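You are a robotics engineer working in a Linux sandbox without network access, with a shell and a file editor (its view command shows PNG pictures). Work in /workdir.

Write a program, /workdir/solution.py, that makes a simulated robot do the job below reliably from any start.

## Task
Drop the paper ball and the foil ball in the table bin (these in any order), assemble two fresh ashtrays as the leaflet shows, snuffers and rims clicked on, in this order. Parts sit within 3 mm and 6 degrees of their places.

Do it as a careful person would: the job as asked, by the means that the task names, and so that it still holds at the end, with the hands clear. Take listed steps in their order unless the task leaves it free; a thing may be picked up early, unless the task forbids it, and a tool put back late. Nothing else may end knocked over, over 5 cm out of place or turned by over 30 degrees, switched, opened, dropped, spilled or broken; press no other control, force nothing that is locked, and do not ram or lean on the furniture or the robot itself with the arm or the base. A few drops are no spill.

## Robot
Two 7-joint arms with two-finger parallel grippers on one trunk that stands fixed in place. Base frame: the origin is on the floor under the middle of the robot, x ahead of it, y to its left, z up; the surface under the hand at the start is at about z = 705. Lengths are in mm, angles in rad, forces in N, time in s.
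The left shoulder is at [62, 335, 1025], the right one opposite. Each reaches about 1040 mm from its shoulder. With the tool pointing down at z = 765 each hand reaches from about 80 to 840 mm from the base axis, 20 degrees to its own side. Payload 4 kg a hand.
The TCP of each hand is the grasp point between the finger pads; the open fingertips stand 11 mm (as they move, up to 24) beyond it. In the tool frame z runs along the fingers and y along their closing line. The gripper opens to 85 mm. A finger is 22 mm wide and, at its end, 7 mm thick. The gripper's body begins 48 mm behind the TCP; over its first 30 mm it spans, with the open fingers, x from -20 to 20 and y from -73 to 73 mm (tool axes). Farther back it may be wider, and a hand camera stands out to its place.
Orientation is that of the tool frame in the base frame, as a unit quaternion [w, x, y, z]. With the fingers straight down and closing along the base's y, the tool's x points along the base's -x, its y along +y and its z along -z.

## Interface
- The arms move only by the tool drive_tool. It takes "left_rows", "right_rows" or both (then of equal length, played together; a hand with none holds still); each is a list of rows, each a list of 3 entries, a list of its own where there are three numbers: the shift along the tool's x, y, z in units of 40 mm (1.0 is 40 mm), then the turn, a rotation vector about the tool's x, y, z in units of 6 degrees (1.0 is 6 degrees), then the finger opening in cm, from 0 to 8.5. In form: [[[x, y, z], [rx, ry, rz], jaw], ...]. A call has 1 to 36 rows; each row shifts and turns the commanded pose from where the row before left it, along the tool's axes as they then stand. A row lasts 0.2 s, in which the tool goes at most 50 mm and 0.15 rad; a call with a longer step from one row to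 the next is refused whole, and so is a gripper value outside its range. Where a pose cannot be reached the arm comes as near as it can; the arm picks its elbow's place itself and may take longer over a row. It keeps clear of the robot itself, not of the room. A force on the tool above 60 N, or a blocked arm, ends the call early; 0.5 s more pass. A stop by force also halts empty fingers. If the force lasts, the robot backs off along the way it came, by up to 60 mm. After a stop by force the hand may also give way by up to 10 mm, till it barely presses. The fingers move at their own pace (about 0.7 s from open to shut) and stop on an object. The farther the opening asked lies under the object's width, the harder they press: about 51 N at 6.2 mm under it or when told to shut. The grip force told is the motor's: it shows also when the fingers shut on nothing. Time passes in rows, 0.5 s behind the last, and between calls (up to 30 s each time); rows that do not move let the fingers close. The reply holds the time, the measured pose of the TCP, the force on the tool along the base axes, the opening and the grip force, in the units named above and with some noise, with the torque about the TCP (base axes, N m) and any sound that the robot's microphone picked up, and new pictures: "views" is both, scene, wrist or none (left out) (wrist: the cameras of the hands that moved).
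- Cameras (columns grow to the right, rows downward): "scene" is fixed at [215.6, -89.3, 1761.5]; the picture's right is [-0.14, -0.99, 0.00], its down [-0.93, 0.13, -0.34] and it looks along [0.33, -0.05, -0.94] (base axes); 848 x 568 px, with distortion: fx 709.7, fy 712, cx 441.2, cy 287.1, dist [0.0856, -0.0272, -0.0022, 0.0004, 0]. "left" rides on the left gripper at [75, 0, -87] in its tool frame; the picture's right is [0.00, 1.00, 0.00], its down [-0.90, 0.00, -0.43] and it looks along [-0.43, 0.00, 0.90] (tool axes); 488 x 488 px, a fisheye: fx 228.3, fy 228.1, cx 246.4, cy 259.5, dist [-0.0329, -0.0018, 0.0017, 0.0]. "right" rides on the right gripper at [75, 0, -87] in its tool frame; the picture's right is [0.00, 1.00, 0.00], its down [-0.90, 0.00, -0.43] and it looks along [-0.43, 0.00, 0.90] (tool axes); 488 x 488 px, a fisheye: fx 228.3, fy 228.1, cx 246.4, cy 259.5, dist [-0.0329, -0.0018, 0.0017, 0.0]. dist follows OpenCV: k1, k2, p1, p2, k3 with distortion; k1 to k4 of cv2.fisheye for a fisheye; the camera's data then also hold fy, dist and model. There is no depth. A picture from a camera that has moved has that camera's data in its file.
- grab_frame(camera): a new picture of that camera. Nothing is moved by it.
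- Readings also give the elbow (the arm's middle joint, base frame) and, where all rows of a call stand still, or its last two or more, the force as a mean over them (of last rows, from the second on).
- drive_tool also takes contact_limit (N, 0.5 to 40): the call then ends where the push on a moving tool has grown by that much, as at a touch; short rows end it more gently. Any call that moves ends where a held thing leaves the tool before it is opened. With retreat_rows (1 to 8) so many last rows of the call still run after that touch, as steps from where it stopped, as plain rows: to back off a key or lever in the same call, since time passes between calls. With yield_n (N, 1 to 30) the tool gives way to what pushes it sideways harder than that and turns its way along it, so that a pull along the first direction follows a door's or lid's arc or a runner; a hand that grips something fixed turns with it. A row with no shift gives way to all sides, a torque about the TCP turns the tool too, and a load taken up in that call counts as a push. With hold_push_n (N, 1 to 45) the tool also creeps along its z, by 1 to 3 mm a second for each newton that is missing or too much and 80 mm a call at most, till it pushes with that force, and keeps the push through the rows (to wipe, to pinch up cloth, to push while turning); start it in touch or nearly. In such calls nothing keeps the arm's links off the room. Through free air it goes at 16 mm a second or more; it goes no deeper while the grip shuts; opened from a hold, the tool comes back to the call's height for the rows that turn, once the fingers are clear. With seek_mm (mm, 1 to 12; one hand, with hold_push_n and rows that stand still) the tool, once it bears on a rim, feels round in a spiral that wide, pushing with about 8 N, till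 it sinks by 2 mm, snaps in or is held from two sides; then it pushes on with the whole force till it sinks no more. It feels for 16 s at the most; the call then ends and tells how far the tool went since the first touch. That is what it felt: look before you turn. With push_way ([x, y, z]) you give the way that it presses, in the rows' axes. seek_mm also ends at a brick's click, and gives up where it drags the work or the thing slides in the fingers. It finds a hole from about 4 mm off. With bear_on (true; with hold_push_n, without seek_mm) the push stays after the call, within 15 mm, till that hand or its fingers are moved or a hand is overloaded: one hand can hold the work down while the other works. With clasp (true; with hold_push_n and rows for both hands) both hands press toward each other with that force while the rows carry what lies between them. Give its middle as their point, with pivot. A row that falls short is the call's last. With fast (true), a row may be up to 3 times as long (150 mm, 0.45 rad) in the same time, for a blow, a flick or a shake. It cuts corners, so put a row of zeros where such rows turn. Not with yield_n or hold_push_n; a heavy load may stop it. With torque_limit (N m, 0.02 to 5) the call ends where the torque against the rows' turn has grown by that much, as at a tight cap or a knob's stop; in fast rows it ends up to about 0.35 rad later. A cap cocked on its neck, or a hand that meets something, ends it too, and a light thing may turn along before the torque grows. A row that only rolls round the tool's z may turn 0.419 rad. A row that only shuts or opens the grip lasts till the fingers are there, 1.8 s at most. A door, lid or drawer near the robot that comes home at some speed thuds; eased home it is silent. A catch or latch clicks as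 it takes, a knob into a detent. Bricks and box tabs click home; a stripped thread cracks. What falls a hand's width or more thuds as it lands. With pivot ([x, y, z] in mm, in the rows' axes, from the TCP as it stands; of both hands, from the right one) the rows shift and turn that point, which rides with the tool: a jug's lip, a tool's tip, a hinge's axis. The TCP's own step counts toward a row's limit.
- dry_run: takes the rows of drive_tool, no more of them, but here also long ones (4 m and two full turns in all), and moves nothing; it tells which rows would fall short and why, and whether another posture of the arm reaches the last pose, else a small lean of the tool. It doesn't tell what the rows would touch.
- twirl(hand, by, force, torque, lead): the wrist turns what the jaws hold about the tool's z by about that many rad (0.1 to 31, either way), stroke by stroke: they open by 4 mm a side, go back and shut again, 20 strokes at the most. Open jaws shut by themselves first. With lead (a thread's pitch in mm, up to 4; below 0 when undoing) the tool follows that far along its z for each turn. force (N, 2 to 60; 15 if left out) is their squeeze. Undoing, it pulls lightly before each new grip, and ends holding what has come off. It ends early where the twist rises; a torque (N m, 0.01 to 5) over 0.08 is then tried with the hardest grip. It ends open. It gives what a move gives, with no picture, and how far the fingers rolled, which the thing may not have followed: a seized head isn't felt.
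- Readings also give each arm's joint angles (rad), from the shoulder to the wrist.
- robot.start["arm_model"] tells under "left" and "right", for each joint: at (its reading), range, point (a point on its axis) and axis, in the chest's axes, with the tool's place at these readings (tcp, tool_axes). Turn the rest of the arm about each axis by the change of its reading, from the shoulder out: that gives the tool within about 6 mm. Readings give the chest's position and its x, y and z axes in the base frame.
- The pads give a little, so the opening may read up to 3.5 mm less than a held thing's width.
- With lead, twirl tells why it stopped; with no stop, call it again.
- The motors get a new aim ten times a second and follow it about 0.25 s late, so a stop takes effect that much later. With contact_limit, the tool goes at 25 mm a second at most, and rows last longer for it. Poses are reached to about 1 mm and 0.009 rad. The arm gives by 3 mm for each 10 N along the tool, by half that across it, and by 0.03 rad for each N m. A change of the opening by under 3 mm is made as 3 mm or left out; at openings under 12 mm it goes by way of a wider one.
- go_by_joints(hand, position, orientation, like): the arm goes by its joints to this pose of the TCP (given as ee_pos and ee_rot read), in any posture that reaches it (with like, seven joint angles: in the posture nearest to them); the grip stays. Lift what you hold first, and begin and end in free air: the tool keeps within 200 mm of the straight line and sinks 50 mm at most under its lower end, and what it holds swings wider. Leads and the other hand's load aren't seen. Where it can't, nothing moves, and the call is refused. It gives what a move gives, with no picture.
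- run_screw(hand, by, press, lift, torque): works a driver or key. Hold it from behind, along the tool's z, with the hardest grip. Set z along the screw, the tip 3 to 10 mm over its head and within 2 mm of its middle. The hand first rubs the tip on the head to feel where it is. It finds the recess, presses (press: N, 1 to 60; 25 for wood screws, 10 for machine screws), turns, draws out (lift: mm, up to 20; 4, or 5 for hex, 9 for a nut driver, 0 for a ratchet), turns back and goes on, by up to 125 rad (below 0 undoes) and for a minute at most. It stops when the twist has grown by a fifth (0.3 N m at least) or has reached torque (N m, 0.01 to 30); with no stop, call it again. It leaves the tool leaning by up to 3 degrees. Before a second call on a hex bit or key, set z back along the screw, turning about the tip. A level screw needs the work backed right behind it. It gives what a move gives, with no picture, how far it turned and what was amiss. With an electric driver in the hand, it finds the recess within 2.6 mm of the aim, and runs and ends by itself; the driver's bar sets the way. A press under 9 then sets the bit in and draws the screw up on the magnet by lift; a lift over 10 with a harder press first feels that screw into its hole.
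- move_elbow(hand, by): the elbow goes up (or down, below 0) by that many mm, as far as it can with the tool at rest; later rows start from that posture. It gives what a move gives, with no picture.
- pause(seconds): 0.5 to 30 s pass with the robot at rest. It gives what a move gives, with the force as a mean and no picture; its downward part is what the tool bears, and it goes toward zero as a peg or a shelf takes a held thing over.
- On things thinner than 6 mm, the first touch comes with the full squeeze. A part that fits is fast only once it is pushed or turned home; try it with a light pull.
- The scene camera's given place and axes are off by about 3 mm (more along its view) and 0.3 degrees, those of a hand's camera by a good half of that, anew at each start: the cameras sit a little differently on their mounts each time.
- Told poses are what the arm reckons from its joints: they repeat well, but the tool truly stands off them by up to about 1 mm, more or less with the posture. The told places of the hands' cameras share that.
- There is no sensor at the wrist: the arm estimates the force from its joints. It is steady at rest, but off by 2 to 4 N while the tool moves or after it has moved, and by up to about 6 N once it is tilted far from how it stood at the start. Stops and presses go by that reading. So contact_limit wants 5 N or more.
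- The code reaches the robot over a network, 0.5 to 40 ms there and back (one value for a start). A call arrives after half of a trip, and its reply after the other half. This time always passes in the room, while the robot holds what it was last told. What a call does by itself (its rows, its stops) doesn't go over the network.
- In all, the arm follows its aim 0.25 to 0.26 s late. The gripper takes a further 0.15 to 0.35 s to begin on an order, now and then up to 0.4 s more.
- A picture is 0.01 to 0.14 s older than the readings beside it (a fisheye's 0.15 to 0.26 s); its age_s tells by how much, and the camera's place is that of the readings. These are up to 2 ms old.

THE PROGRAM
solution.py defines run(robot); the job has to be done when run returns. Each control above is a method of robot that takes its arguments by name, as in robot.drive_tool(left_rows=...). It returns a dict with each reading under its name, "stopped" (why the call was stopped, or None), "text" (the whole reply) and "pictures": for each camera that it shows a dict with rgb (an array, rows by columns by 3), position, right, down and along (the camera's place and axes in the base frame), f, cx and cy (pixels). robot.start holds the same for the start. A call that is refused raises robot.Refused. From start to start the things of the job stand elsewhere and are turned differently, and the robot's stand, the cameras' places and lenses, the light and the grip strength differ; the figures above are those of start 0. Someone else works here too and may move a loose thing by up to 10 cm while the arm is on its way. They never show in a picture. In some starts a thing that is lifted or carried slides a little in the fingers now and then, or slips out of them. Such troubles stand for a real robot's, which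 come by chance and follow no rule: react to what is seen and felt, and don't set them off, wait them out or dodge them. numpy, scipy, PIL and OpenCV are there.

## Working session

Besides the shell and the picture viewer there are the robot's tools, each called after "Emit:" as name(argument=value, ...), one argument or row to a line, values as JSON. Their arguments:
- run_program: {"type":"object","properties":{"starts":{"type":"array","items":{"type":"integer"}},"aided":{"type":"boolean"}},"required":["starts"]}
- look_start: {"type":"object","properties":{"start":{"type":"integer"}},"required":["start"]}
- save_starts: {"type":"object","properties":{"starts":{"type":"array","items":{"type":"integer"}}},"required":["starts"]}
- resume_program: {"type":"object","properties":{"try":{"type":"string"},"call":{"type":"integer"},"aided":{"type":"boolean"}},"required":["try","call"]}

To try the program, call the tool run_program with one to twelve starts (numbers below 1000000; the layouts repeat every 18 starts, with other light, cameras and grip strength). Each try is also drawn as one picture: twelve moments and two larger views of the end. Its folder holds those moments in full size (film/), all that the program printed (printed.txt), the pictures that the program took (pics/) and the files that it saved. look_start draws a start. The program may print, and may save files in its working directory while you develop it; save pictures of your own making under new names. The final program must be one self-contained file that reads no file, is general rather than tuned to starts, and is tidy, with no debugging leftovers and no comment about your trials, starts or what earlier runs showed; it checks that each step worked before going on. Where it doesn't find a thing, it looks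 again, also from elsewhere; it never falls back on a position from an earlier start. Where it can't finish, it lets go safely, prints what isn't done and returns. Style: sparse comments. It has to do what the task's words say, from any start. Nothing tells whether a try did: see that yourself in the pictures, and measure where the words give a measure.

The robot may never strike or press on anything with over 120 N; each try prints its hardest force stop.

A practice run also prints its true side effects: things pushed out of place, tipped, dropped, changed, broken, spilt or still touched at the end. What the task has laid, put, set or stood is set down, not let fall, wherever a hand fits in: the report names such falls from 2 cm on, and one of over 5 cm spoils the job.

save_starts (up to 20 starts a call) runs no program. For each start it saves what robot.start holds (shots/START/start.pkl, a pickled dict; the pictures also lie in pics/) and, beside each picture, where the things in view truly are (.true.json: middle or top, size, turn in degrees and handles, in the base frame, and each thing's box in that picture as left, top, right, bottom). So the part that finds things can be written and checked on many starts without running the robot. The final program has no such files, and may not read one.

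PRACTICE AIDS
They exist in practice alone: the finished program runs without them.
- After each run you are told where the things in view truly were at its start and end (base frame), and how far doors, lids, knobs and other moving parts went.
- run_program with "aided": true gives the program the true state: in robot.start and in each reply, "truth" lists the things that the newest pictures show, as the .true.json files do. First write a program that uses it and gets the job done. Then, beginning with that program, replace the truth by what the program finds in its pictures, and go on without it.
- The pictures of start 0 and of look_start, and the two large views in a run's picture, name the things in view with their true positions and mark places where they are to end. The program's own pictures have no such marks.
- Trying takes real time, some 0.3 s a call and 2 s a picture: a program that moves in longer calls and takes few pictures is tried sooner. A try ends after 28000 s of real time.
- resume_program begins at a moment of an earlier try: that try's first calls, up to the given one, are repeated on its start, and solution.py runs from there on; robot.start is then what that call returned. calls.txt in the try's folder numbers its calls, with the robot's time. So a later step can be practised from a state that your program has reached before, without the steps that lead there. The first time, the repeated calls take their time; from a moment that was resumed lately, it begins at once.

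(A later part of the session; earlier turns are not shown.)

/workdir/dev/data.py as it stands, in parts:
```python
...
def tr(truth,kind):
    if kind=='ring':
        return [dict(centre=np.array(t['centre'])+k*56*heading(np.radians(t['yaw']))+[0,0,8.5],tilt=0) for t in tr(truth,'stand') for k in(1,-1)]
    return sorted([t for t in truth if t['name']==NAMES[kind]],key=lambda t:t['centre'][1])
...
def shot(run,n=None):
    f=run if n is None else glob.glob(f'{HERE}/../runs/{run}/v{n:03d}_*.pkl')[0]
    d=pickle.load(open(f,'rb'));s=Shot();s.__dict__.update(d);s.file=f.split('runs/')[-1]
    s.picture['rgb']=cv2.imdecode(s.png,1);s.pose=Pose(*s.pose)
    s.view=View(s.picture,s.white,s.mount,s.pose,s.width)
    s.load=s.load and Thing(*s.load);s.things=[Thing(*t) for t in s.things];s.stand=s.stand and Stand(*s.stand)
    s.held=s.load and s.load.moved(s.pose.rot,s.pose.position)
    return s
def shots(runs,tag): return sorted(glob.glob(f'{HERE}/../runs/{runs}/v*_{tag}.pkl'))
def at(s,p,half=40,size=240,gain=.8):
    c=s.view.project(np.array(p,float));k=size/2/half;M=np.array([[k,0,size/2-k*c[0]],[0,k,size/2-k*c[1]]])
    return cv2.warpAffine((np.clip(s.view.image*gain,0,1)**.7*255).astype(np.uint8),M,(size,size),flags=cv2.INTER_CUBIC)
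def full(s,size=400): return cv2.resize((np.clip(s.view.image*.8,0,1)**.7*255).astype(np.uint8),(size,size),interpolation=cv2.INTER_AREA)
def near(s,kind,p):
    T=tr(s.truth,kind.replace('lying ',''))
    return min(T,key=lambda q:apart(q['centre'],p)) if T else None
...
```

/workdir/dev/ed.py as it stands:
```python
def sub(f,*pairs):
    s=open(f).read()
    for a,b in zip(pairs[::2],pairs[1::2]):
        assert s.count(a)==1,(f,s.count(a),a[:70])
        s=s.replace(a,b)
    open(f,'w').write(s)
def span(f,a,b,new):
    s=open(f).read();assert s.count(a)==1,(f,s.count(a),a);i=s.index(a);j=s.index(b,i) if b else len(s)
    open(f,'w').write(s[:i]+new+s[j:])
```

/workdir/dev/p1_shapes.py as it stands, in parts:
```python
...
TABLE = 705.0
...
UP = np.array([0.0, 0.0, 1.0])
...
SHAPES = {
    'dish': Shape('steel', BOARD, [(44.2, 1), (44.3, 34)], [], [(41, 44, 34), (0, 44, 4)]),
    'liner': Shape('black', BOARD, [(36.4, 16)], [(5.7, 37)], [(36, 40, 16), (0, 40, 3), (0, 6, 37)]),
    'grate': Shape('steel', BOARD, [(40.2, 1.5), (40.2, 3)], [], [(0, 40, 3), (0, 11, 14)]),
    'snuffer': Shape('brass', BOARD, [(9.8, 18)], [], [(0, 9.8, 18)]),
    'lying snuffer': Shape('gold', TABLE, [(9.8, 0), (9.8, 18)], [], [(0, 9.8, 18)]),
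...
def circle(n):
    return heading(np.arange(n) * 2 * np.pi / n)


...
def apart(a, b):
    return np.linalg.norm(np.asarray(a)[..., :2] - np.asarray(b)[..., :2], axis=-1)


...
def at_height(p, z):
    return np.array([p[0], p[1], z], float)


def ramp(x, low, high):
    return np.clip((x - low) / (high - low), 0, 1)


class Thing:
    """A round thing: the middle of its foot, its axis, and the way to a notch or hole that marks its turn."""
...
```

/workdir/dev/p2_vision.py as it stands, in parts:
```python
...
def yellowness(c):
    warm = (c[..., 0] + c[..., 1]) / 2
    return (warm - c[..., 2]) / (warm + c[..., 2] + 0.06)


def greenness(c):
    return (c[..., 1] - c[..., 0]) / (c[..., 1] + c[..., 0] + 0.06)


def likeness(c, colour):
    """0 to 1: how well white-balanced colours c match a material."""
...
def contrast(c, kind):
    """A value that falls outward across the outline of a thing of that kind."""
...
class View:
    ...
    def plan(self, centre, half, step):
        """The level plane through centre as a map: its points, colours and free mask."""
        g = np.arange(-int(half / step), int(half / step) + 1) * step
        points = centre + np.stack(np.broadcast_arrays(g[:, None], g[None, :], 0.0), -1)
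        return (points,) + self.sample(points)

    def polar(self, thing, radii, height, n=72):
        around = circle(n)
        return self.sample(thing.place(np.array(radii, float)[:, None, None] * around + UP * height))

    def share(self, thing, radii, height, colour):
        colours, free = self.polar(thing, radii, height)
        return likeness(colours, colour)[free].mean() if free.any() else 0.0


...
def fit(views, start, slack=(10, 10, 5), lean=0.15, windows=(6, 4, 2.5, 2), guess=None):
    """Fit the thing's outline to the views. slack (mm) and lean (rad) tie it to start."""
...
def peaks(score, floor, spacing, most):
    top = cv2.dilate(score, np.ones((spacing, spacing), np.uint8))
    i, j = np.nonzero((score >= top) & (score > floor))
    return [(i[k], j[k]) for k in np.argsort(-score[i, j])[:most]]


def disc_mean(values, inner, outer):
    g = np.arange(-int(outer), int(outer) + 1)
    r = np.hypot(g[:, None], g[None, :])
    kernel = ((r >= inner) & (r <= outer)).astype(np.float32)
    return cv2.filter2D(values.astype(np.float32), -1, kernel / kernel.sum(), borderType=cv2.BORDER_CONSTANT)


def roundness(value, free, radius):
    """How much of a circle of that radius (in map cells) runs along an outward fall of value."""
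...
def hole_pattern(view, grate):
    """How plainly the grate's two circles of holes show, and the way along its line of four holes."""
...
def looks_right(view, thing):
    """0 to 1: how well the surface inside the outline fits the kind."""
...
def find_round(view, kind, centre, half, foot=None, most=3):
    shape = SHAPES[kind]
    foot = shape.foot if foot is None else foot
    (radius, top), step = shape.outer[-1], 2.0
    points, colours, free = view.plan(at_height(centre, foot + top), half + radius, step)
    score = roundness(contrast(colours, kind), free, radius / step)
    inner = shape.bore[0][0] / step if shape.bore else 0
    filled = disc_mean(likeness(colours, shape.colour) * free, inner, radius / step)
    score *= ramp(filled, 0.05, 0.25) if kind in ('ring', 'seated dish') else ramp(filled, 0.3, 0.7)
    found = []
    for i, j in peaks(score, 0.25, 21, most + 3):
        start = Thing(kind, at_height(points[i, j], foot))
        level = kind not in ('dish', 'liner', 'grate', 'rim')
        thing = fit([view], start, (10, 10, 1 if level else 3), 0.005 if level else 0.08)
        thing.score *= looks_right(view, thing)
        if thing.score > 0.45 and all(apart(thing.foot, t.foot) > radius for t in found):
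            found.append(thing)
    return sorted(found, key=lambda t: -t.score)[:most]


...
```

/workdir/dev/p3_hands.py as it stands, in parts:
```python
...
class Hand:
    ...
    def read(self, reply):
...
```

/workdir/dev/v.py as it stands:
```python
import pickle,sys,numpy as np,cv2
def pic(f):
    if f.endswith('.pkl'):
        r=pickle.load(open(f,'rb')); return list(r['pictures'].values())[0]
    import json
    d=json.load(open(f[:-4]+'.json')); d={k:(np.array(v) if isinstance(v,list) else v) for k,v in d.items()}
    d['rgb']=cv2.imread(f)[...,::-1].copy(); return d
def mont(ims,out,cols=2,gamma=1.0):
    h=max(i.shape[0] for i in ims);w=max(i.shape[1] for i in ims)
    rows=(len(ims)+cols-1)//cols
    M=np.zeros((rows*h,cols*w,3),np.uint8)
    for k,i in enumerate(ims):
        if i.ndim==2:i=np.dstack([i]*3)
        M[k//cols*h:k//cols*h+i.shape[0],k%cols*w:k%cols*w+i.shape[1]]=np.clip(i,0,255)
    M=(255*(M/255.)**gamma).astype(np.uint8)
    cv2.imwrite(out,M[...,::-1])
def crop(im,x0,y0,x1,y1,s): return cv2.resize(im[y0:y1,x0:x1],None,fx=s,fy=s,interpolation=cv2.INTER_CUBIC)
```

```bash
cd /workdir/dev; sed -n 181,219p ../runs/014_start57/log.txt | cut -c1-170; grep -n -A7 "INJECT.*liner" ../runs/014_start56/log.txt | tail -9 | cut -c1-170
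```

```text
 388.4 c294  choose place_part cost 65.5 [ 412.4 -155.3  768.6] [-0.   0.   0.  -8.4]
 388.4 c294 INJECT ('right', 'grate') 9 13
 393.1 c296 MISHAP the grate slipped out
 399.0 c301  look 49 locate right [ 324.2 -143.5  887.8] yaw -20 twist -1.20 [ 0.7  0.5 -0.2  2.3  0.2  0.4 -1.4]
 402.1 c304  look 50 locate right [ 333.7 -198.9  887.1] yaw -50 twist -1.58 [ 0.6  0.4 -0.1  2.3  0.1  0.4 -1.6]
 405.5 c307  look 51 locate right [ 337.8 -191.3  953. ] yaw -10 twist -0.83 [ 0.4  0.2 -0.3  2.3  0.1  0.6 -0.9]
 408.8 c310  look 52 locate right [ 339.7 -201.1  887.9] yaw -40 twist -1.38 [ 0.6  0.4 -0.1  2.3  0.1  0.4 -1.5]
 408.8 c310 located grate [ 343.8 -202.4  721.6] tilt 14.5 sc 0.70 ERR [ 8.8 -2.4 -2.4] true tilt 18 yaw -75.0
 408.8 c310  choose pick_part cost 56.2 [ 348.8 -204.4  742.1] [ 5.4 13.5  0.  20. ]
 412.8 c313  look 53 pick_part right [ 435.  -188.8  849.7] yaw 20 twist -0.08 [-0.2  0.7 -0.6  2.1  0.4  0.7 -0.3]
 412.8 c313 measured grate [ 345.  -201.4  724.9] tilt 18.6 sc 0.58 yaw -9.0 ERR [10.  -1.4  0.9] true tilt 18 yaw -75.0
 412.8 c313 MISHAP the grate is not where it was seen
 419.4 c318  look 54 locate right [ 341.7 -200.7  887.3] yaw -40 twist -1.38 [ 0.5  0.4 -0.1  2.3  0.2  0.4 -1.5]
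 419.4 c318 located grate [ 336.6 -200.6  724.4] tilt 18.3 sc 1.00 ERR [ 1.6 -0.6  0.4] true tilt 18 yaw -75.0
 419.4 c318  choose pick_part cost 124.7 [ 329.9 -200.   744.6] [ -1.8 -18.3   0.   50. ]
 427.5 c321  look 55 pick_part right [ 352.3 -144.   878.6] yaw 47 twist 0.34 [-0.1  1.2 -1.5  2.5  1.6  1.5 -1.6]
 427.5 c321 measured grate [ 336.4 -200.5  724.8] tilt 19.4 sc 0.97 yaw -74.9 ERR [ 1.4 -0.5  0.8] true tilt 18 yaw -75.0
 427.5 c321  choose grasp cost 130.8 [ 329.4 -199.7  744.9] [ -2.2 -19.3   0.   50. ]
 431.0 c324 MISHAP a pose is out of reach
 438.1 c329  look 56 locate right [ 339.9 -204.4  887.4] yaw 100 twist 1.54 [-0.6  1.4 -1.8  2.3  1.3  1.6  0.1]
 438.1 c329 located grate [ 339.5 -200.1  719.7] tilt 8.1 sc 0.63 ERR [ 4.5 -0.1 -4.3] true tilt 18 yaw -75.0
 438.1 c329  choose pick_part cost 47.6 [ 337.3 -198.   740.7] [-5.6 -5.9  0.  10. ]
 442.7 c332  look 57 pick_part right [ 399.2 -179.2  869.8] yaw 10 twist -0.28 [-0.3  1.3 -1.5  2.3  1.4  1.4 -1.9]
 442.7 c332 measured grate [ 336.5 -200.9  724.7] tilt 19.1 sc 0.89 yaw -74.9 ERR [ 1.5 -0.9  0.7] true tilt 18 yaw -75.0
 442.7 c332  choose grasp cost 128.9 [ 329.6 -200.1  744.8] [ -2.1 -18.9   0.  100. ]
 448.1 c335 MISHAP a pose is out of reach
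 453.9 c340  look 58 locate right [ 337.8 -204.4  887.5] yaw 100 twist 1.54 [-0.6  1.4 -1.8  2.3  1.3  1.6  0.1]
 453.9 c340 located grate [ 344.3 -201.6  723.4] tilt 15.3 sc 0.96 ERR [ 9.3 -1.6 -0.6] true tilt 18 yaw -75.0
 453.9 c340  choose pick_part cost 51.1 [ 349.9 -201.8  743.9] [ 0.6 15.2  0.  20. ]
 458.4 c343  look 59 pick_part right [ 438.5 -180.1  846.2] yaw 20 twist -0.09 [-0.4  1.4 -1.5  2.   1.1  1.4 -1.2]
 458.4 c343 measured grate [ 344.7 -202.5  725.2] tilt 17.5 sc 0.64 yaw -8.5 ERR [ 9.7 -2.5  1.2] true tilt 18 yaw -75.0
 458.4 c343 MISHAP the grate is not where it was seen
 464.9 c348  look 60 locate right [ 342.2 -201.1  888.5] yaw -40 twist -1.37 [-0.2  1.  -1.3  2.3  1.2  1.  -2.6]
 464.9 c348 located grate [ 336.4 -200.7  724.4] tilt 18.2 sc 1.00 ERR [ 1.4 -0.7  0.4] true tilt 18 yaw -75.0
 464.9 c348  choose pick_part cost 125.1 [ 329.8 -200.1  744.6] [ -1.7 -18.1   0.   -0. ]
 468.8 c351  look 61 pick_part right [ 373.3 -199.7  886.1] yaw -3 twist -0.53 [-0.2  1.2 -1.5  2.5  1.6  1.5 -2.4]
 468.8 c351 measured grate [ 336.4 -200.6  724.7] tilt 18.7 sc 0.98 yaw -74.8 ERR [ 1.4 -0.6  0.7] true tilt 18 yaw -75.0
 468.8 c351  choose grasp cost 127.4 [ 329.6 -199.9  744.8] [ -1.9 -18.6   0.   -0. ]
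 472.1 c354 MISHAP a pose is out of reach
146: 303.3 c221 INJECT ('left', 'liner') 4 9
147- 307.1 c223 MISHAP the liner slipped out
148- 312.7 c228  look 45 locate left [409.5 218.9 888.3] yaw -30 twist -0.25 [ 0.3  0.4  0.1  2.3 -0.1  0.4  0.4]
149- 315.3 c231  look 46 locate left [397.5 198.4 953.3] yaw -30 twist -0.17 [ 0.4  0.3  0.1  2.3 -0.1  0.6  0.3]
150- 318.3 c234  look 47 locate left [517.4 198.7 953.4] yaw -30 twist -0.28 [ 0.3  0.5  0.1  1.9 -0.1  0.8  0.4]
151- 321.5 c237  look 48 locate left [397.  346.9 954.1] yaw -10 twist -0.27 [ 0.1  0.2  0.3  2.3 -0.1  0.6  0.4]
152- 324.5 c240  look 49 locate left [516.9 347.9 954.7] yaw -10 twist -0.24 [ 0.1  0.4  0.3  2.  -0.1  0.7  0.4]
153- 327.5 c243  look 50 locate left [462.9 251.  889.4] yaw -10 twist 0.04 [ 0.4  0.5  0.2  2.2 -0.2  0.5  0.2]
```

```bash
cd /workdir/dev; sed -n 236,252p ../runs/014_start57/log.txt | cut -c1-170; sed -n 153,156p ../runs/014_start56/log.txt | cut -c1-170; cat > t_a.py <<'E'
from data import *
s=shot('014_start56',50);q=near(s,'liner',[465,252]);print(q)
s2=shot('014_start57',54)
s3=shot('014_start64',55);s4=shot('014_start71',35)
mont([at(s,q['centre'],110,350),at(s2,[335,-200,724],110,350),full(s3,350),full(s4,350)],'../view/b.png',4)
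E
python3 t_a.py
```

```text
 542.6 c407  look 78 locate right [460.5 106.8 954.1] yaw 30 twist -0.37 [ 0.3  1.2 -1.5  1.5  1.2  1.6 -1.2]
 547.2 c410  look 79 locate right [ 680.2 -192.8  952. ] yaw 30 twist 0.34 [-0.4  1.3 -1.6  1.3  1.3  1.7 -0.4]
 550.4 c413  look 80 locate right [ 677.6 -342.6  952.9] yaw 10 twist 0.21 [-0.6  1.3 -1.6  1.4  1.3  1.7 -0.6]
 554.3 c416  look 81 locate right [678.2 -41.8 952.3] yaw 10 twist -0.30 [ 0.   1.3 -1.5  1.1  1.3  1.6 -0.9]
 559.6 c419  look 82 locate right [ 577.7 -492.3  952.7] yaw 0 twist 0.34 [-1.   1.3 -1.7  1.6  1.3  1.6 -0.6]
 565.5 c422  look 83 locate right [580.5 106.6 949.9] yaw 30 twist -0.21 [ 0.3  1.3 -1.5  1.1  1.3  1.6 -0.8]
 571.4 c425  look 84 locate right [ 677.4 -491.   954.6] yaw 0 twist 0.28 [-0.8  1.3 -1.6  1.3  1.3  1.7 -0.5]
 576.5 c428  look 85 locate right [680.1 106.8 952. ] yaw 30 twist -0.11 [ 0.4  1.3 -1.4  0.6  1.3  1.7 -0.4]
 581.0 c431 MISHAP a pose is out of reach
 584.7 c434 STOP stopped in row 3 (right hand): the arm was blocked; the commanded pose is now the measured one
 584.7 c434 MISHAP a move was stopped
 588.2 c437 STOP stopped in row 3 (right hand): the arm was blocked (hand on the other arm); the commanded pose is now the measured one
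 588.2 c437 MISHAP a move was stopped
 593.1 c442  look 86 locate right [458.7 106.3 953.7] yaw 40 twist -0.17 [ 0.2  1.2 -1.5  1.5  1.2  1.5 -1. ]
 596.3 c445  look 87 locate right [340.4 105.6 953.3] yaw 50 twist -0.16 [ 0.3  1.2 -1.5  1.7  1.2  1.5 -1.1]
 600.1 c448  look 88 locate right [579.7 105.9 950.9] yaw 50 twist 0.18 [ 0.2  1.3 -1.5  1.1  1.3  1.6 -0.4]
 603.6 c451  look 89 locate right [460.6 -43.6 952.9] yaw 50 twist 0.28 [-0.2  1.2 -1.6  1.8  1.2  1.5 -0.8]
 327.5 c243  look 50 locate left [462.9 251.  889.4] yaw -10 twist 0.04 [ 0.4  0.5  0.2  2.2 -0.2  0.5  0.2]
 330.7 c246  look 51 locate left [397.2  48.4 953.4] yaw -30 twist 0.22 [ 0.9  0.4  0.2  2.  -0.1  0.7 -0.1]
 333.6 c249  look 52 locate left [517.2  47.8 953. ] yaw -30 twist 0.04 [ 0.7  0.6  0.2  1.7 -0.1  0.9  0.1]
 337.2 c252  look 53 locate left [636.9 198.4 953.5] yaw -30 twist -0.34 [ 0.3  0.7  0.2  1.5 -0.1  1.   0.5]
{'name': 'black liner', 'centre': [465.0, 252.0, 739.0], 'size': [80.0, 80.0, 37.0], 'yaw': 145.0, 'tilt': 12, 'foot_top_z': [709.0, 769.0]}
```

View /workdir/view/b.png

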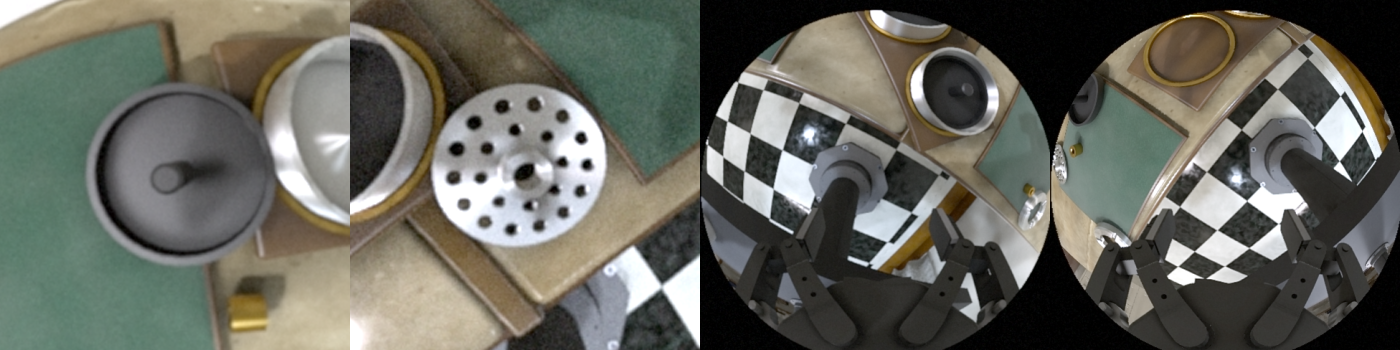

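```bash
cd /workdir/dev; cat > t_a.py <<'E'
from data import *
for n in (45,46,47,50):
    s=shot('014_start56',n);v=s.view;c=at_height(v.position,TABLE+14)
    print(n,[(t.middle,round(t.tilt),round(t.score,2)) for t in find_round(v,'liner',c,150)])
    for z in (713,721):
      for ax in (UP,[0,.25,1],[0,-.25,1]):
        t=fit([v],Thing('liner',[465,250,z],ax),(10,10,3),0.08)
        print('  ',z,ax,t.middle,t.axis,round(t.score,2),round(looks_right(v,t),2))
    print([(t.kind,t.middle,round(t.score,2)) for t in s.things if apart(t.middle,[465,252])<100], s.stand.rings[0].foot)
s=shot('014_start57',52);v=s.view
for ax in (UP,*(UP+0.3*circle(4))):
    t=fit([v],Thing('grate',[338,-201,717],ax),(10,10,3),0.08);print(ax,t.middle,t.axis,round(t.score,2),round(looks_right(v,t),2),hole_pattern(v,t)[0])
E
python3 t_a.py
```

```text
45 []
   713 [0. 0. 1.] [463.   246.73 739.4 ] [-0.1  -0.01  0.99] 0.48 0.45
   713 [0, 0.25, 1] [465.45 251.62 737.27] [-0.07  0.19  0.98] 0.57 0.46
   713 [0, -0.25, 1] [462.68 243.94 740.81] [-0.04 -0.17  0.98] 0.39 0.47
   721 [0. 0. 1.] [464.59 249.43 738.07] [-0.07  0.09  0.99] 0.49 0.46
   721 [0, 0.25, 1] [465.4  252.37 737.71] [-0.06  0.23  0.97] 0.52 0.45
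   721 [0, -0.25, 1] [462.15 243.16 742.83] [-0.02 -0.18  0.98] 0.42 0.48
[('lying snuffer', array([390.34, 229.76, 719.  ]), np.float32(0.98)), ('liner', array([410.85, 218.48, 723.5 ]), 2.0)] [476.04 164.44 721.  ]
46 []
   713 [0. 0. 1.] [462.74 245.55 740.27] [-0.12 -0.05  0.99] 0.52 0.28
   713 [0, 0.25, 1] [466.56 252.29 735.52] [-0.05  0.21  0.98] 0.5 0.33
   713 [0, -0.25, 1] [463.24 244.61 737.85] [-0.13 -0.2   0.97] 0.56 0.28
   721 [0. 0. 1.] [462.37 245.11 742.62] [-0.09 -0.02  1.  ] 0.53 0.29
   721 [0, 0.25, 1] [465.64 251.37 737.97] [-0.05  0.21  0.98] 0.5 0.32
   721 [0, -0.25, 1] [463.1  243.43 742.  ] [-0.03 -0.18  0.98] 0.48 0.3
[('lying snuffer', array([390.2 , 227.92, 719.  ]), np.float32(0.96))] [476.04 164.44 721.  ]
47 [(array([480.18,  43.58, 732.06]), 1, np.float64(0.54))]
   713 [0. 0. 1.] [466.1  247.38 737.11] [-0.07  0.02  1.  ] 0.38 0.03
   713 [0, 0.25, 1] [464.98 253.1  733.46] [-0.06  0.22  0.97] 0.42 0.05
   713 [0, -0.25, 1] [469.28 245.27 734.58] [ 0.12 -0.21  0.97] 0.34 0.02
   721 [0. 0. 1.] [467.88 246.79 741.1 ] [-0.05  0.06  1.  ] 0.43 0.03
   721 [0, 0.25, 1] [465.96 251.73 737.25] [-0.06  0.23  0.97] 0.43 0.05
   721 [0, -0.25, 1] [470.11 243.15 741.38] [ 0.04 -0.16  0.99] 0.41 0.02
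[('lying snuffer', array([390.4 , 228.33, 719.  ]), np.float32(0.94))] [476.04 164.44 721.  ]
50 []
   713 [0. 0. 1.] [465.64 251.03 737.48] [-0.02  0.19  0.98] 0.79 0.29
   713 [0, 0.25, 1] [465.69 251.46 737.75] [-0.02  0.22  0.98] 0.8 0.29
   713 [0, -0.25, 1] [466.07 247.23 737.56] [ 0.02 -0.16  0.99] 0.74 0.33
   721 [0. 0. 1.] [465.63 251.04 737.64] [-0.02  0.19  0.98] 0.81 0.29
   721 [0, 0.25, 1] [465.66 251.43 737.88] [-0.02  0.22  0.98] 0.79 0.29
   721 [0, -0.25, 1] [466.09 247.13 737.77] [ 0.02 -0.17  0.99] 0.74 0.34
[('liner', array([465.23, 251.24, 737.05]), np.float64(0.83)), ('lying snuffer', array([392.75, 229.72, 719.  ]), np.float32(1.01))] [476.04 164.44 721.  ]
[0. 0. 1.] [ 336.49 -200.64  724.72] [-0.32  0.03  0.95] 1.0 1.0 0.429459828820352
[0.3 0.  1. ] [ 345.   -201.37  725.1 ] [ 0.32 -0.03  0.95] 1.0 0.97 0.08335589566632627
[0.  0.3 1. ] [ 337.46 -200.81  721.91] [-0.25  0.01  0.97] 1.0 1.0 0.4159655426202904
[-0.3  0.   1. ] [ 336.29 -200.64  725.08] [-0.33  0.03  0.94] 1.0 1.0 0.4263134401769721
[-0.  -0.3  1. ] [ 341.65 -202.25  718.85] [ 0.07 -0.05  1.  ] 0.72 1.0 0.07041365961282318
```

```bash
cd /workdir/dev; nproc; cat > t_a.py <<'E'
from data import *
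from multiprocessing import Pool
def one(f):
    try:s=shot(f)
    except Exception: return []
    v=s.view;out=[]
    for q in tr(s.truth,'liner'):
        if apart(q['centre'],v.position)<25 and not s.load:
            t=Thing('liner',np.array(q['centre'])-18.5*UP)
            if any(apart(g['centre'],q['centre'])<30 for g in tr(s.truth,'grate')): continue
            c,fr=v.polar(t,np.linspace(6,31,8),16)
            out.append((q['centre'][2]>741,round(float(np.median(c[...,1])),2),round(float(np.percentile(c[...,1],90)),2),round(float(looks_right(v,t)),2),round(float(view_share(v,t)),2),s.file,q['tilt']))
    return out
def view_share(v,t): return v.share(t,[15,25,34],16,'black')
F=shots('01[0-4]*','locate')+shots('01[0-4]*','fit_part')
R=sum(Pool(4).map(one,F),[])
for k in (False,True):
    r=sorted([x for x in R if x[0]==k],key=lambda x:x[3]);print(k,len(r),np.percentile([x[1] for x in r],[0,10,50,90,100]))
    for x in r[:8]:print(x)
E
time python3 t_a.py
```

```text
2
False 62 [0.09 0.11 0.16 0.21 0.33]
(False, 0.33, 0.49, 0.3, 0.54, '014_start56/v050_locate.pkl', 12)
(False, 0.1, 0.12, 0.52, 0.78, '011_start48/v032_locate.pkl', 0)
(False, 0.09, 0.12, 0.61, 0.83, '012_start54/v065_locate.pkl', 7)
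(False, 0.26, 0.39, 0.65, 0.85, '014_start66/v046_locate.pkl', 8)
(False, 0.13, 0.16, 0.7, 0.83, '011_start48/v034_locate.pkl', 0)
(False, 0.12, 0.16, 0.72, 0.76, '014_start70/v028_locate.pkl', 0)
(False, 0.12, 0.15, 0.81, 0.84, '012_start54/v062_locate.pkl', 0)
(False, 0.11, 0.14, 0.86, 0.9, '012_start69/v032_locate.pkl', 0)
True 48 [0.04 0.07 0.13 0.16 0.19]
(True, 0.06, 0.11, 0.16, 0.51, '011_start48/v037_fit_part.pkl', 0)
(True, 0.04, 0.06, 0.36, 0.7, '012_start69/v035_fit_part.pkl', 0)
(True, 0.04, 0.08, 0.43, 0.66, '014_start66/v043_fit_part.pkl', 0)
(True, 0.09, 0.16, 0.53, 0.72, '011_start39/v040_fit_part.pkl', 0)
(True, 0.07, 0.11, 0.63, 0.77, '012_start54/v068_fit_part.pkl', 0)
(True, 0.08, 0.16, 0.64, 0.85, '011_start44/v038_fit_part.pkl', 0)
(True, 0.04, 0.1, 0.65, 0.78, '011_start51/v034_fit_part.pkl', 0)
(True, 0.07, 0.15, 0.67, 0.82, '014_start57/v042_fit_part.pkl', 0)
real	0m14.867s
user	0m22.063s
sys	0m7.032s
```

```bash
cd /workdir/dev; cat > t_b.py <<'E'
import os
os.environ['OMP_NUM_THREADS']=os.environ['OPENBLAS_NUM_THREADS']='1'
import data
from data import *
cv2.setNumThreads(1)
from multiprocessing import Pool
old=data.likeness
def new(c,colour):
    if colour!='black':return old(c,colour)
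    c=c+0.06
    return (1 - ramp(np.hypot(yellowness(c), greenness(c)), 0.055, 0.095))*(1-ramp(c[...,1],0.44,0.62))
def one(f):
    s=shot(f);v=s.view;out=[];c=at_height(v.position,TABLE+14);half=0.8*(v.position[2]-TABLE)
    for L in (old,new):
        data.likeness=L
        F=[t for t in find_round(v,'liner',c,half) if apart(t.middle,c)<half+20]
        T=tr(s.truth,'liner')
        for t in F:
            if all(apart(q['centre'],t.middle)>12 for q in T):
                q=min(s.truth,key=lambda q:apart(q['centre'],t.middle)) if s.truth else dict(name='-',centre=[0,0])
                out.append((L is new,'fp',round(t.score,2),s.file,q['name'],round(apart(q['centre'],t.middle))))
        for q in T:
            if q['centre'][2]<741 and apart(q['centre'],c)<half*.8:
                out.append((L is new,'tp',round(max([t.score for t in F if apart(q['centre'],t.middle)<12]+[0]),2),s.file,round(apart(q['centre'],c))))
    return out
F=shots('01[014]*','locate')+shots('01[0124]*','survey')
print(len(F))
R=sum(Pool(2).map(one,F,20),[]);pickle.dump(R,open('/tmp/R.pkl','wb'))
for k in (False,True):
    tp=sorted([x[2:] for x in R if x[0]==k and x[1]=='tp']);fp=sorted([x[2:] for x in R if x[0]==k and x[1]=='fp'])[::-1]
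    print(k,len(tp),np.percentile([x[0] for x in tp],[2,5,10,25,50]),'close',[float(x[0]) for x in tp if x[2]<25][:8],'fp',len(fp))
    for x in fp[:8]:print('  ',*x)
E
time python3 t_b.py
```

```text
711
False 284 [0.   0.   0.48 0.74 0.86] close [0.0, 0.5, 0.6, 0.65, 0.66, 0.78, 0.79, 0.8] fp 18
   0.73 014_start64/v055_locate.pkl - 497
   0.71 014_start64/v056_locate.pkl - 574
   0.64 014_start64/v063_locate.pkl - 566
   0.63 014_start64/v061_locate.pkl - 572
   0.63 014_start64/v056_locate.pkl - 498
   0.62 014_start64/v064_locate.pkl - 480
   0.62 014_start64/v057_locate.pkl - 494
   0.61 014_start64/v058_locate.pkl - 493
True 284 [0.   0.   0.53 0.82 0.9 ] close [0.0, 0.79, 0.8, 0.83, 0.84, 0.85, 0.86, 0.86] fp 100
   0.75 014_start64/v055_locate.pkl - 497
   0.72 014_start64/v056_locate.pkl - 574
   0.68 014_start64/v064_locate.pkl - 480
   0.68 014_start57/v113_locate.pkl black liner 17
   0.68 014_start57/v067_locate.pkl black liner 17
   0.65 014_start64/v063_locate.pkl - 566
   0.64 014_start64/v056_locate.pkl - 498
   0.64 014_start57/v139_locate.pkl steel dish 12
real	0m29.079s
user	0m53.425s
sys	0m3.679s
```

```bash
cd /workdir/dev; cat > t_a.py <<'E'
from data import *
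R=pickle.load(open('/tmp/R.pkl','rb'))
from collections import Counter
for k in (0,1):
    fp=[x[2:] for x in R if x[0]==k and x[1]=='fp']
    d={}
    for x in fp:d.setdefault((x[1].split('/')[0],x[2],min(x[3]//30,3)),[]).append(float(x[0]))
    print({a:(len(b),max(b)) for a,b in d.items()})
    print([x[2:] for x in R if x[0]==k and x[1]=='tp' and x[2]<0.5 and x[4]<110])
E
python3 t_a.py
```

```text
{('011_start52', 'black liner', 0): (1, 0.56), ('014_start57', 'steel dish', 0): (3, 0.54), ('014_start64', '-', 3): (10, 0.73), ('014_start71', 'black liner', 0): (2, 0.52), ('014_start71', 'notched rim', 3): (1, 0.5), ('014_start59', 'notched rim', 3): (1, 0.52)}
[(0, '014_start56/v045_locate.pkl', 65), (0, '014_start56/v046_locate.pkl', 86), (0, '014_start56/v047_locate.pkl', 75), (0, '014_start56/v050_locate.pkl', 2), (0, '014_start71/v042_locate.pkl', 109)]
{('010_start40', 'black liner', 0): (1, 0.52), ('011_start38', 'table bin', 1): (1, 0.47), ('011_start49', 'table bin', 1): (1, 0.48), ('011_start52', 'black liner', 0): (1, 0.56), ('011_start53', 'black liner', 0): (1, 0.55), ('014_start56', 'table bin', 1): (1, 0.47), ('014_start56', 'black liner', 0): (1, 0.46), ('014_start56', 'table bin', 2): (1, 0.47), ('014_start57', 'table bin', 1): (2, 0.55), ('014_start57', 'table bin', 2): (2, 0.52), ('014_start57', 'black liner', 0): (19, 0.68), ('014_start57', 'notched rim', 3): (3, 0.48), ('014_start57', 'steel dish', 0): (3, 0.64), ('014_start57', 'table bin', 0): (1, 0.48), ('014_start57', 'paper ball', 2): (3, 0.51), ('014_start57', 'green parts board', 3): (2, 0.56), ('014_start57', 'steel grate', 3): (2, 0.5), ('014_start57', 'foil ball', 1): (1, 0.53), ('014_start59', 'table bin', 2): (3, 0.58), ('014_start59', 'brass snuffer', 1): (1, 0.48), ('014_start59', 'table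 bin', 1): (2, 0.48), ('014_start61', 'table bin', 1): (1, 0.61), ('014_start62', 'table bin', 2): (3, 0.55), ('014_start64', '-', 3): (12, 0.75), ('014_start66', 'brass snuffer', 1): (2, 0.47), ('014_start66', 'table bin', 1): (4, 0.48), ('014_start66', 'foil ball', 1): (1, 0.47), ('014_start71', 'foil ball', 1): (2, 0.49), ('014_start71', 'table bin', 2): (1, 0.45), ('014_start71', 'black liner', 0): (2, 0.57), ('014_start71', 'notched rim', 3): (2, 0.55), ('010_start40', 'steel dish', 3): (1, 0.46), ('010_start41', 'notched rim', 3): (1, 0.46), ('011_start43', 'notched rim', 3): (1, 0.59), ('011_start49', 'notched rim', 3): (1, 0.62), ('012_start54', 'table bin', 2): (2, 0.5), ('012_start58', 'notched rim', 3): (1, 0.46), ('012_start59', 'table bin', 2): (1, 0.46), ('012_start63', 'notched rim', 3): (1, 0.46), ('012_start69', 'notched rim', 3): (1, 0.47), ('014_start56', 'steel dish', 3): (1, 0.47), ('014_start59', 'notched rim', 3): (1, 0.57), ('014_start61', 'table bin', 2): (1, 0.48), ('014_start62', 'table bin', 3): (1, 0.47), ('014_start63', 'notched rim', 3): (1, 0.46), ('014_start64', 'notched rim', 3): (1, 0.48), ('014_start71', 'table bin', 1): (1, 0.58), ('014_start71', 'steel dish', 3): (1, 0.5)}
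[(0, '014_start56/v046_locate.pkl', 86), (0, '014_start56/v047_locate.pkl', 75), (0, '014_start56/v050_locate.pkl', 2), (0, '014_start71/v042_locate.pkl', 109)]
```

```bash
cd /workdir/dev; python3 - <<'E'
from ed import *
sub('t_b.py',"c=c+0.06\n","c=c+0.03\n","0.055, 0.095))*(1-ramp(c[...,1],0.44,0.62))","0.05, 0.09))*(1-ramp(c[...,1],0.40,0.60))")
E
python3 t_b.py | grep -v '^  '; python3 t_a.py | tail -2; cat > t_c.py <<'E'
import data
from data import *
exec(open('t_b.py').read().split('def one')[0]);data.likeness=likeness=new
s=shot('014_start56',50);view=s.view;kind='liner';shape=SHAPES[kind];radius,top=shape.outer[-1];step=2.
points, colours, free = view.plan(at_height(view.position, 713 + top), 100, step)
score = roundness(contrast(colours, kind), free, radius / step);filled = disc_mean(likeness(colours, shape.colour) * free, 3, radius / step)
for i,j in peaks(score,.1,21,3):
    t=fit([view], Thing(kind, at_height(points[i, j], 713)), (10, 10,3),.08);print(points[i,j],score[i,j],filled[i,j],t.middle,t.score,looks_right(view,t))
c,f=view.polar(t,[10,20,30],16,8);print(c[1],yellowness(c),greenness(c))
E
python3 t_c.py
```

```text
711
False 284 [0.   0.   0.48 0.74 0.86] close [0.0, 0.5, 0.6, 0.65, 0.66, 0.78, 0.79, 0.8] fp 18
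True 284 [0.   0.   0.5  0.78 0.87] close [0.0, 0.48, 0.63, 0.64, 0.81, 0.82, 0.83, 0.83] fp 30
{('011_start49', 'table bin', 1): (1, 0.47), ('011_start52', 'black liner', 0): (1, 0.56), ('014_start57', 'black liner', 0): (4, 0.58), ('014_start57', 'steel dish', 0): (3, 0.59), ('014_start59', 'table bin', 2): (1, 0.52), ('014_start61', 'table bin', 1): (1, 0.49), ('014_start62', 'table bin', 2): (2, 0.52), ('014_start64', '-', 3): (12, 0.74), ('014_start71', 'black liner', 0): (2, 0.54), ('014_start71', 'notched rim', 3): (1, 0.5), ('014_start59', 'notched rim', 3): (1, 0.52), ('014_start71', 'steel dish', 3): (1, 0.46)}
[(np.float64(0.48), '011_start48/v032_locate.pkl', 1), (np.float64(0.49), '014_start56/v045_locate.pkl', 65), (0, '014_start56/v046_locate.pkl', 86), (0, '014_start56/v047_locate.pkl', 75), (0, '014_start56/v050_locate.pkl', 2), (0, '014_start71/v042_locate.pkl', 109)]
[488.93 243.04 729.  ] 0.25870597 0.6397121 [492.52 244.89 730.77] 0.15833333333333333 0.5270431
[436.93 235.04 729.  ] 0.2570613 0.50473535 [433.99 236.56 729.39] 0.08333333333333333 0.38055658
[490.93 189.04 729.  ] 0.239847 0.13880375 [490.21 187.82 732.8 ] 0.11666666666666667 0.00980969
[[0.62 0.63 0.6 ]
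 [0.24 0.17 0.03]
 [0.44 0.39 0.34]
 [1.53 1.52 1.6 ]
 [0.6  0.59 0.57]
 [1.24 1.24 1.27]
 [0.67 0.67 0.65]
 [0.6  0.61 0.59]] [[ 0.02  0.03  0.03  0.03  0.03  0.02  0.02  0.01]
 [ 0.02  0.58  0.1  -0.02  0.02 -0.01  0.01  0.01]
 [ 0.44  0.25  0.   -0.01  0.04  0.02 -0.03  0.  ]] [[ 0.    0.   -0.01 -0.01 -0.   -0.    0.    0.01]
 [ 0.   -0.16 -0.05 -0.   -0.   -0.    0.    0.01]
 [-0.13 -0.13 -0.   -0.01 -0.01 -0.    0.01  0.01]]
```

```bash
cd /workdir/dev; cp ../solution.py ../solution_v1_12of12.py.bak; mkdir -p bak1; cp p?_*.py bak1/; python3 - <<'E'
from ed import *
sub('t_b.py',"c=c+0.03\n","c=c+0.04\n","0.05, 0.09))*(1-ramp(c[...,1],0.40,0.60))","0.06, 0.10))*(1-ramp(c[...,1],0.42,0.60))")
sub('p2_vision.py',"    for i, j in peaks(score, 0.25, 21, most + 3):\n","    for i, j in peaks(score, 0.25, 21, most + 3) + [(len(score) // 2,) * 2]:\n")
E
python3 t_b.py | grep -v '^  '; python3 t_a.py | tail -2
```

```text
711
False 284 [0.   0.   0.48 0.74 0.86] close [0.0, 0.5, 0.6, 0.65, 0.66, 0.78, 0.79, 0.8] fp 18
True 284 [0.   0.   0.56 0.82 0.9 ] close [0.59, 0.75, 0.77, 0.8, 0.83, 0.85, 0.86, 0.86] fp 76
{('011_start38', 'table bin', 1): (1, 0.46), ('011_start49', 'table bin', 1): (1, 0.48), ('011_start52', 'black liner', 0): (1, 0.56), ('011_start53', 'black liner', 0): (1, 0.55), ('014_start56', 'table bin', 1): (1, 0.45), ('014_start56', 'black liner', 0): (1, 0.45), ('014_start56', 'table bin', 2): (1, 0.46), ('014_start57', 'table bin', 2): (2, 0.5), ('014_start57', 'black liner', 0): (17, 0.67), ('014_start57', 'steel dish', 0): (3, 0.63), ('014_start57', 'table bin', 0): (1, 0.46), ('014_start57', 'table bin', 1): (1, 0.52), ('014_start57', 'paper ball', 2): (2, 0.48), ('014_start57', 'notched rim', 3): (1, 0.47), ('014_start57', 'foil ball', 1): (1, 0.51),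 ('014_start57', 'steel grate', 3): (1, 0.47), ('014_start59', 'table bin', 2): (3, 0.57), ('014_start59', 'brass snuffer', 1): (1, 0.46), ('014_start59', 'table bin', 1): (1, 0.46), ('014_start61', 'table bin', 1): (1, 0.59), ('014_start62', 'table bin', 2): (3, 0.55), ('014_start64', '-', 3): (12, 0.75), ('014_start66', 'brass snuffer', 1): (1, 0.45), ('014_start66', 'table bin', 1): (1, 0.45), ('014_start71', 'foil ball', 1): (1, 0.47), ('014_start71', 'black liner', 0): (2, 0.56), ('014_start71', 'notched rim', 3): (2, 0.54), ('010_start40', 'steel dish', 3): (1, 0.45), ('011_start43', 'notched rim', 3): (1, 0.58), ('012_start54', 'table bin', 2): (1, 0.48), ('012_start63', 'notched rim', 3): (1, 0.46), ('012_start69', 'notched rim', 3): (1, 0.46), ('014_start56', 'steel dish', 3): (1, 0.46), ('014_start59', 'notched rim', 3): (1, 0.57), ('014_start61', 'table bin', 2): (1, 0.46), ('014_start63', 'notched rim', 3): (1, 0.45), ('014_start64', 'notched rim', 3): (1, 0.47), ('014_start71', 'table bin', 1): (1, 0.53), ('014_start71', 'steel dish', 3): (1, 0.49)}
[(0, '014_start56/v046_locate.pkl', 86), (0, '014_start56/v047_locate.pkl', 75), (0, '014_start71/v042_locate.pkl', 109)]
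```

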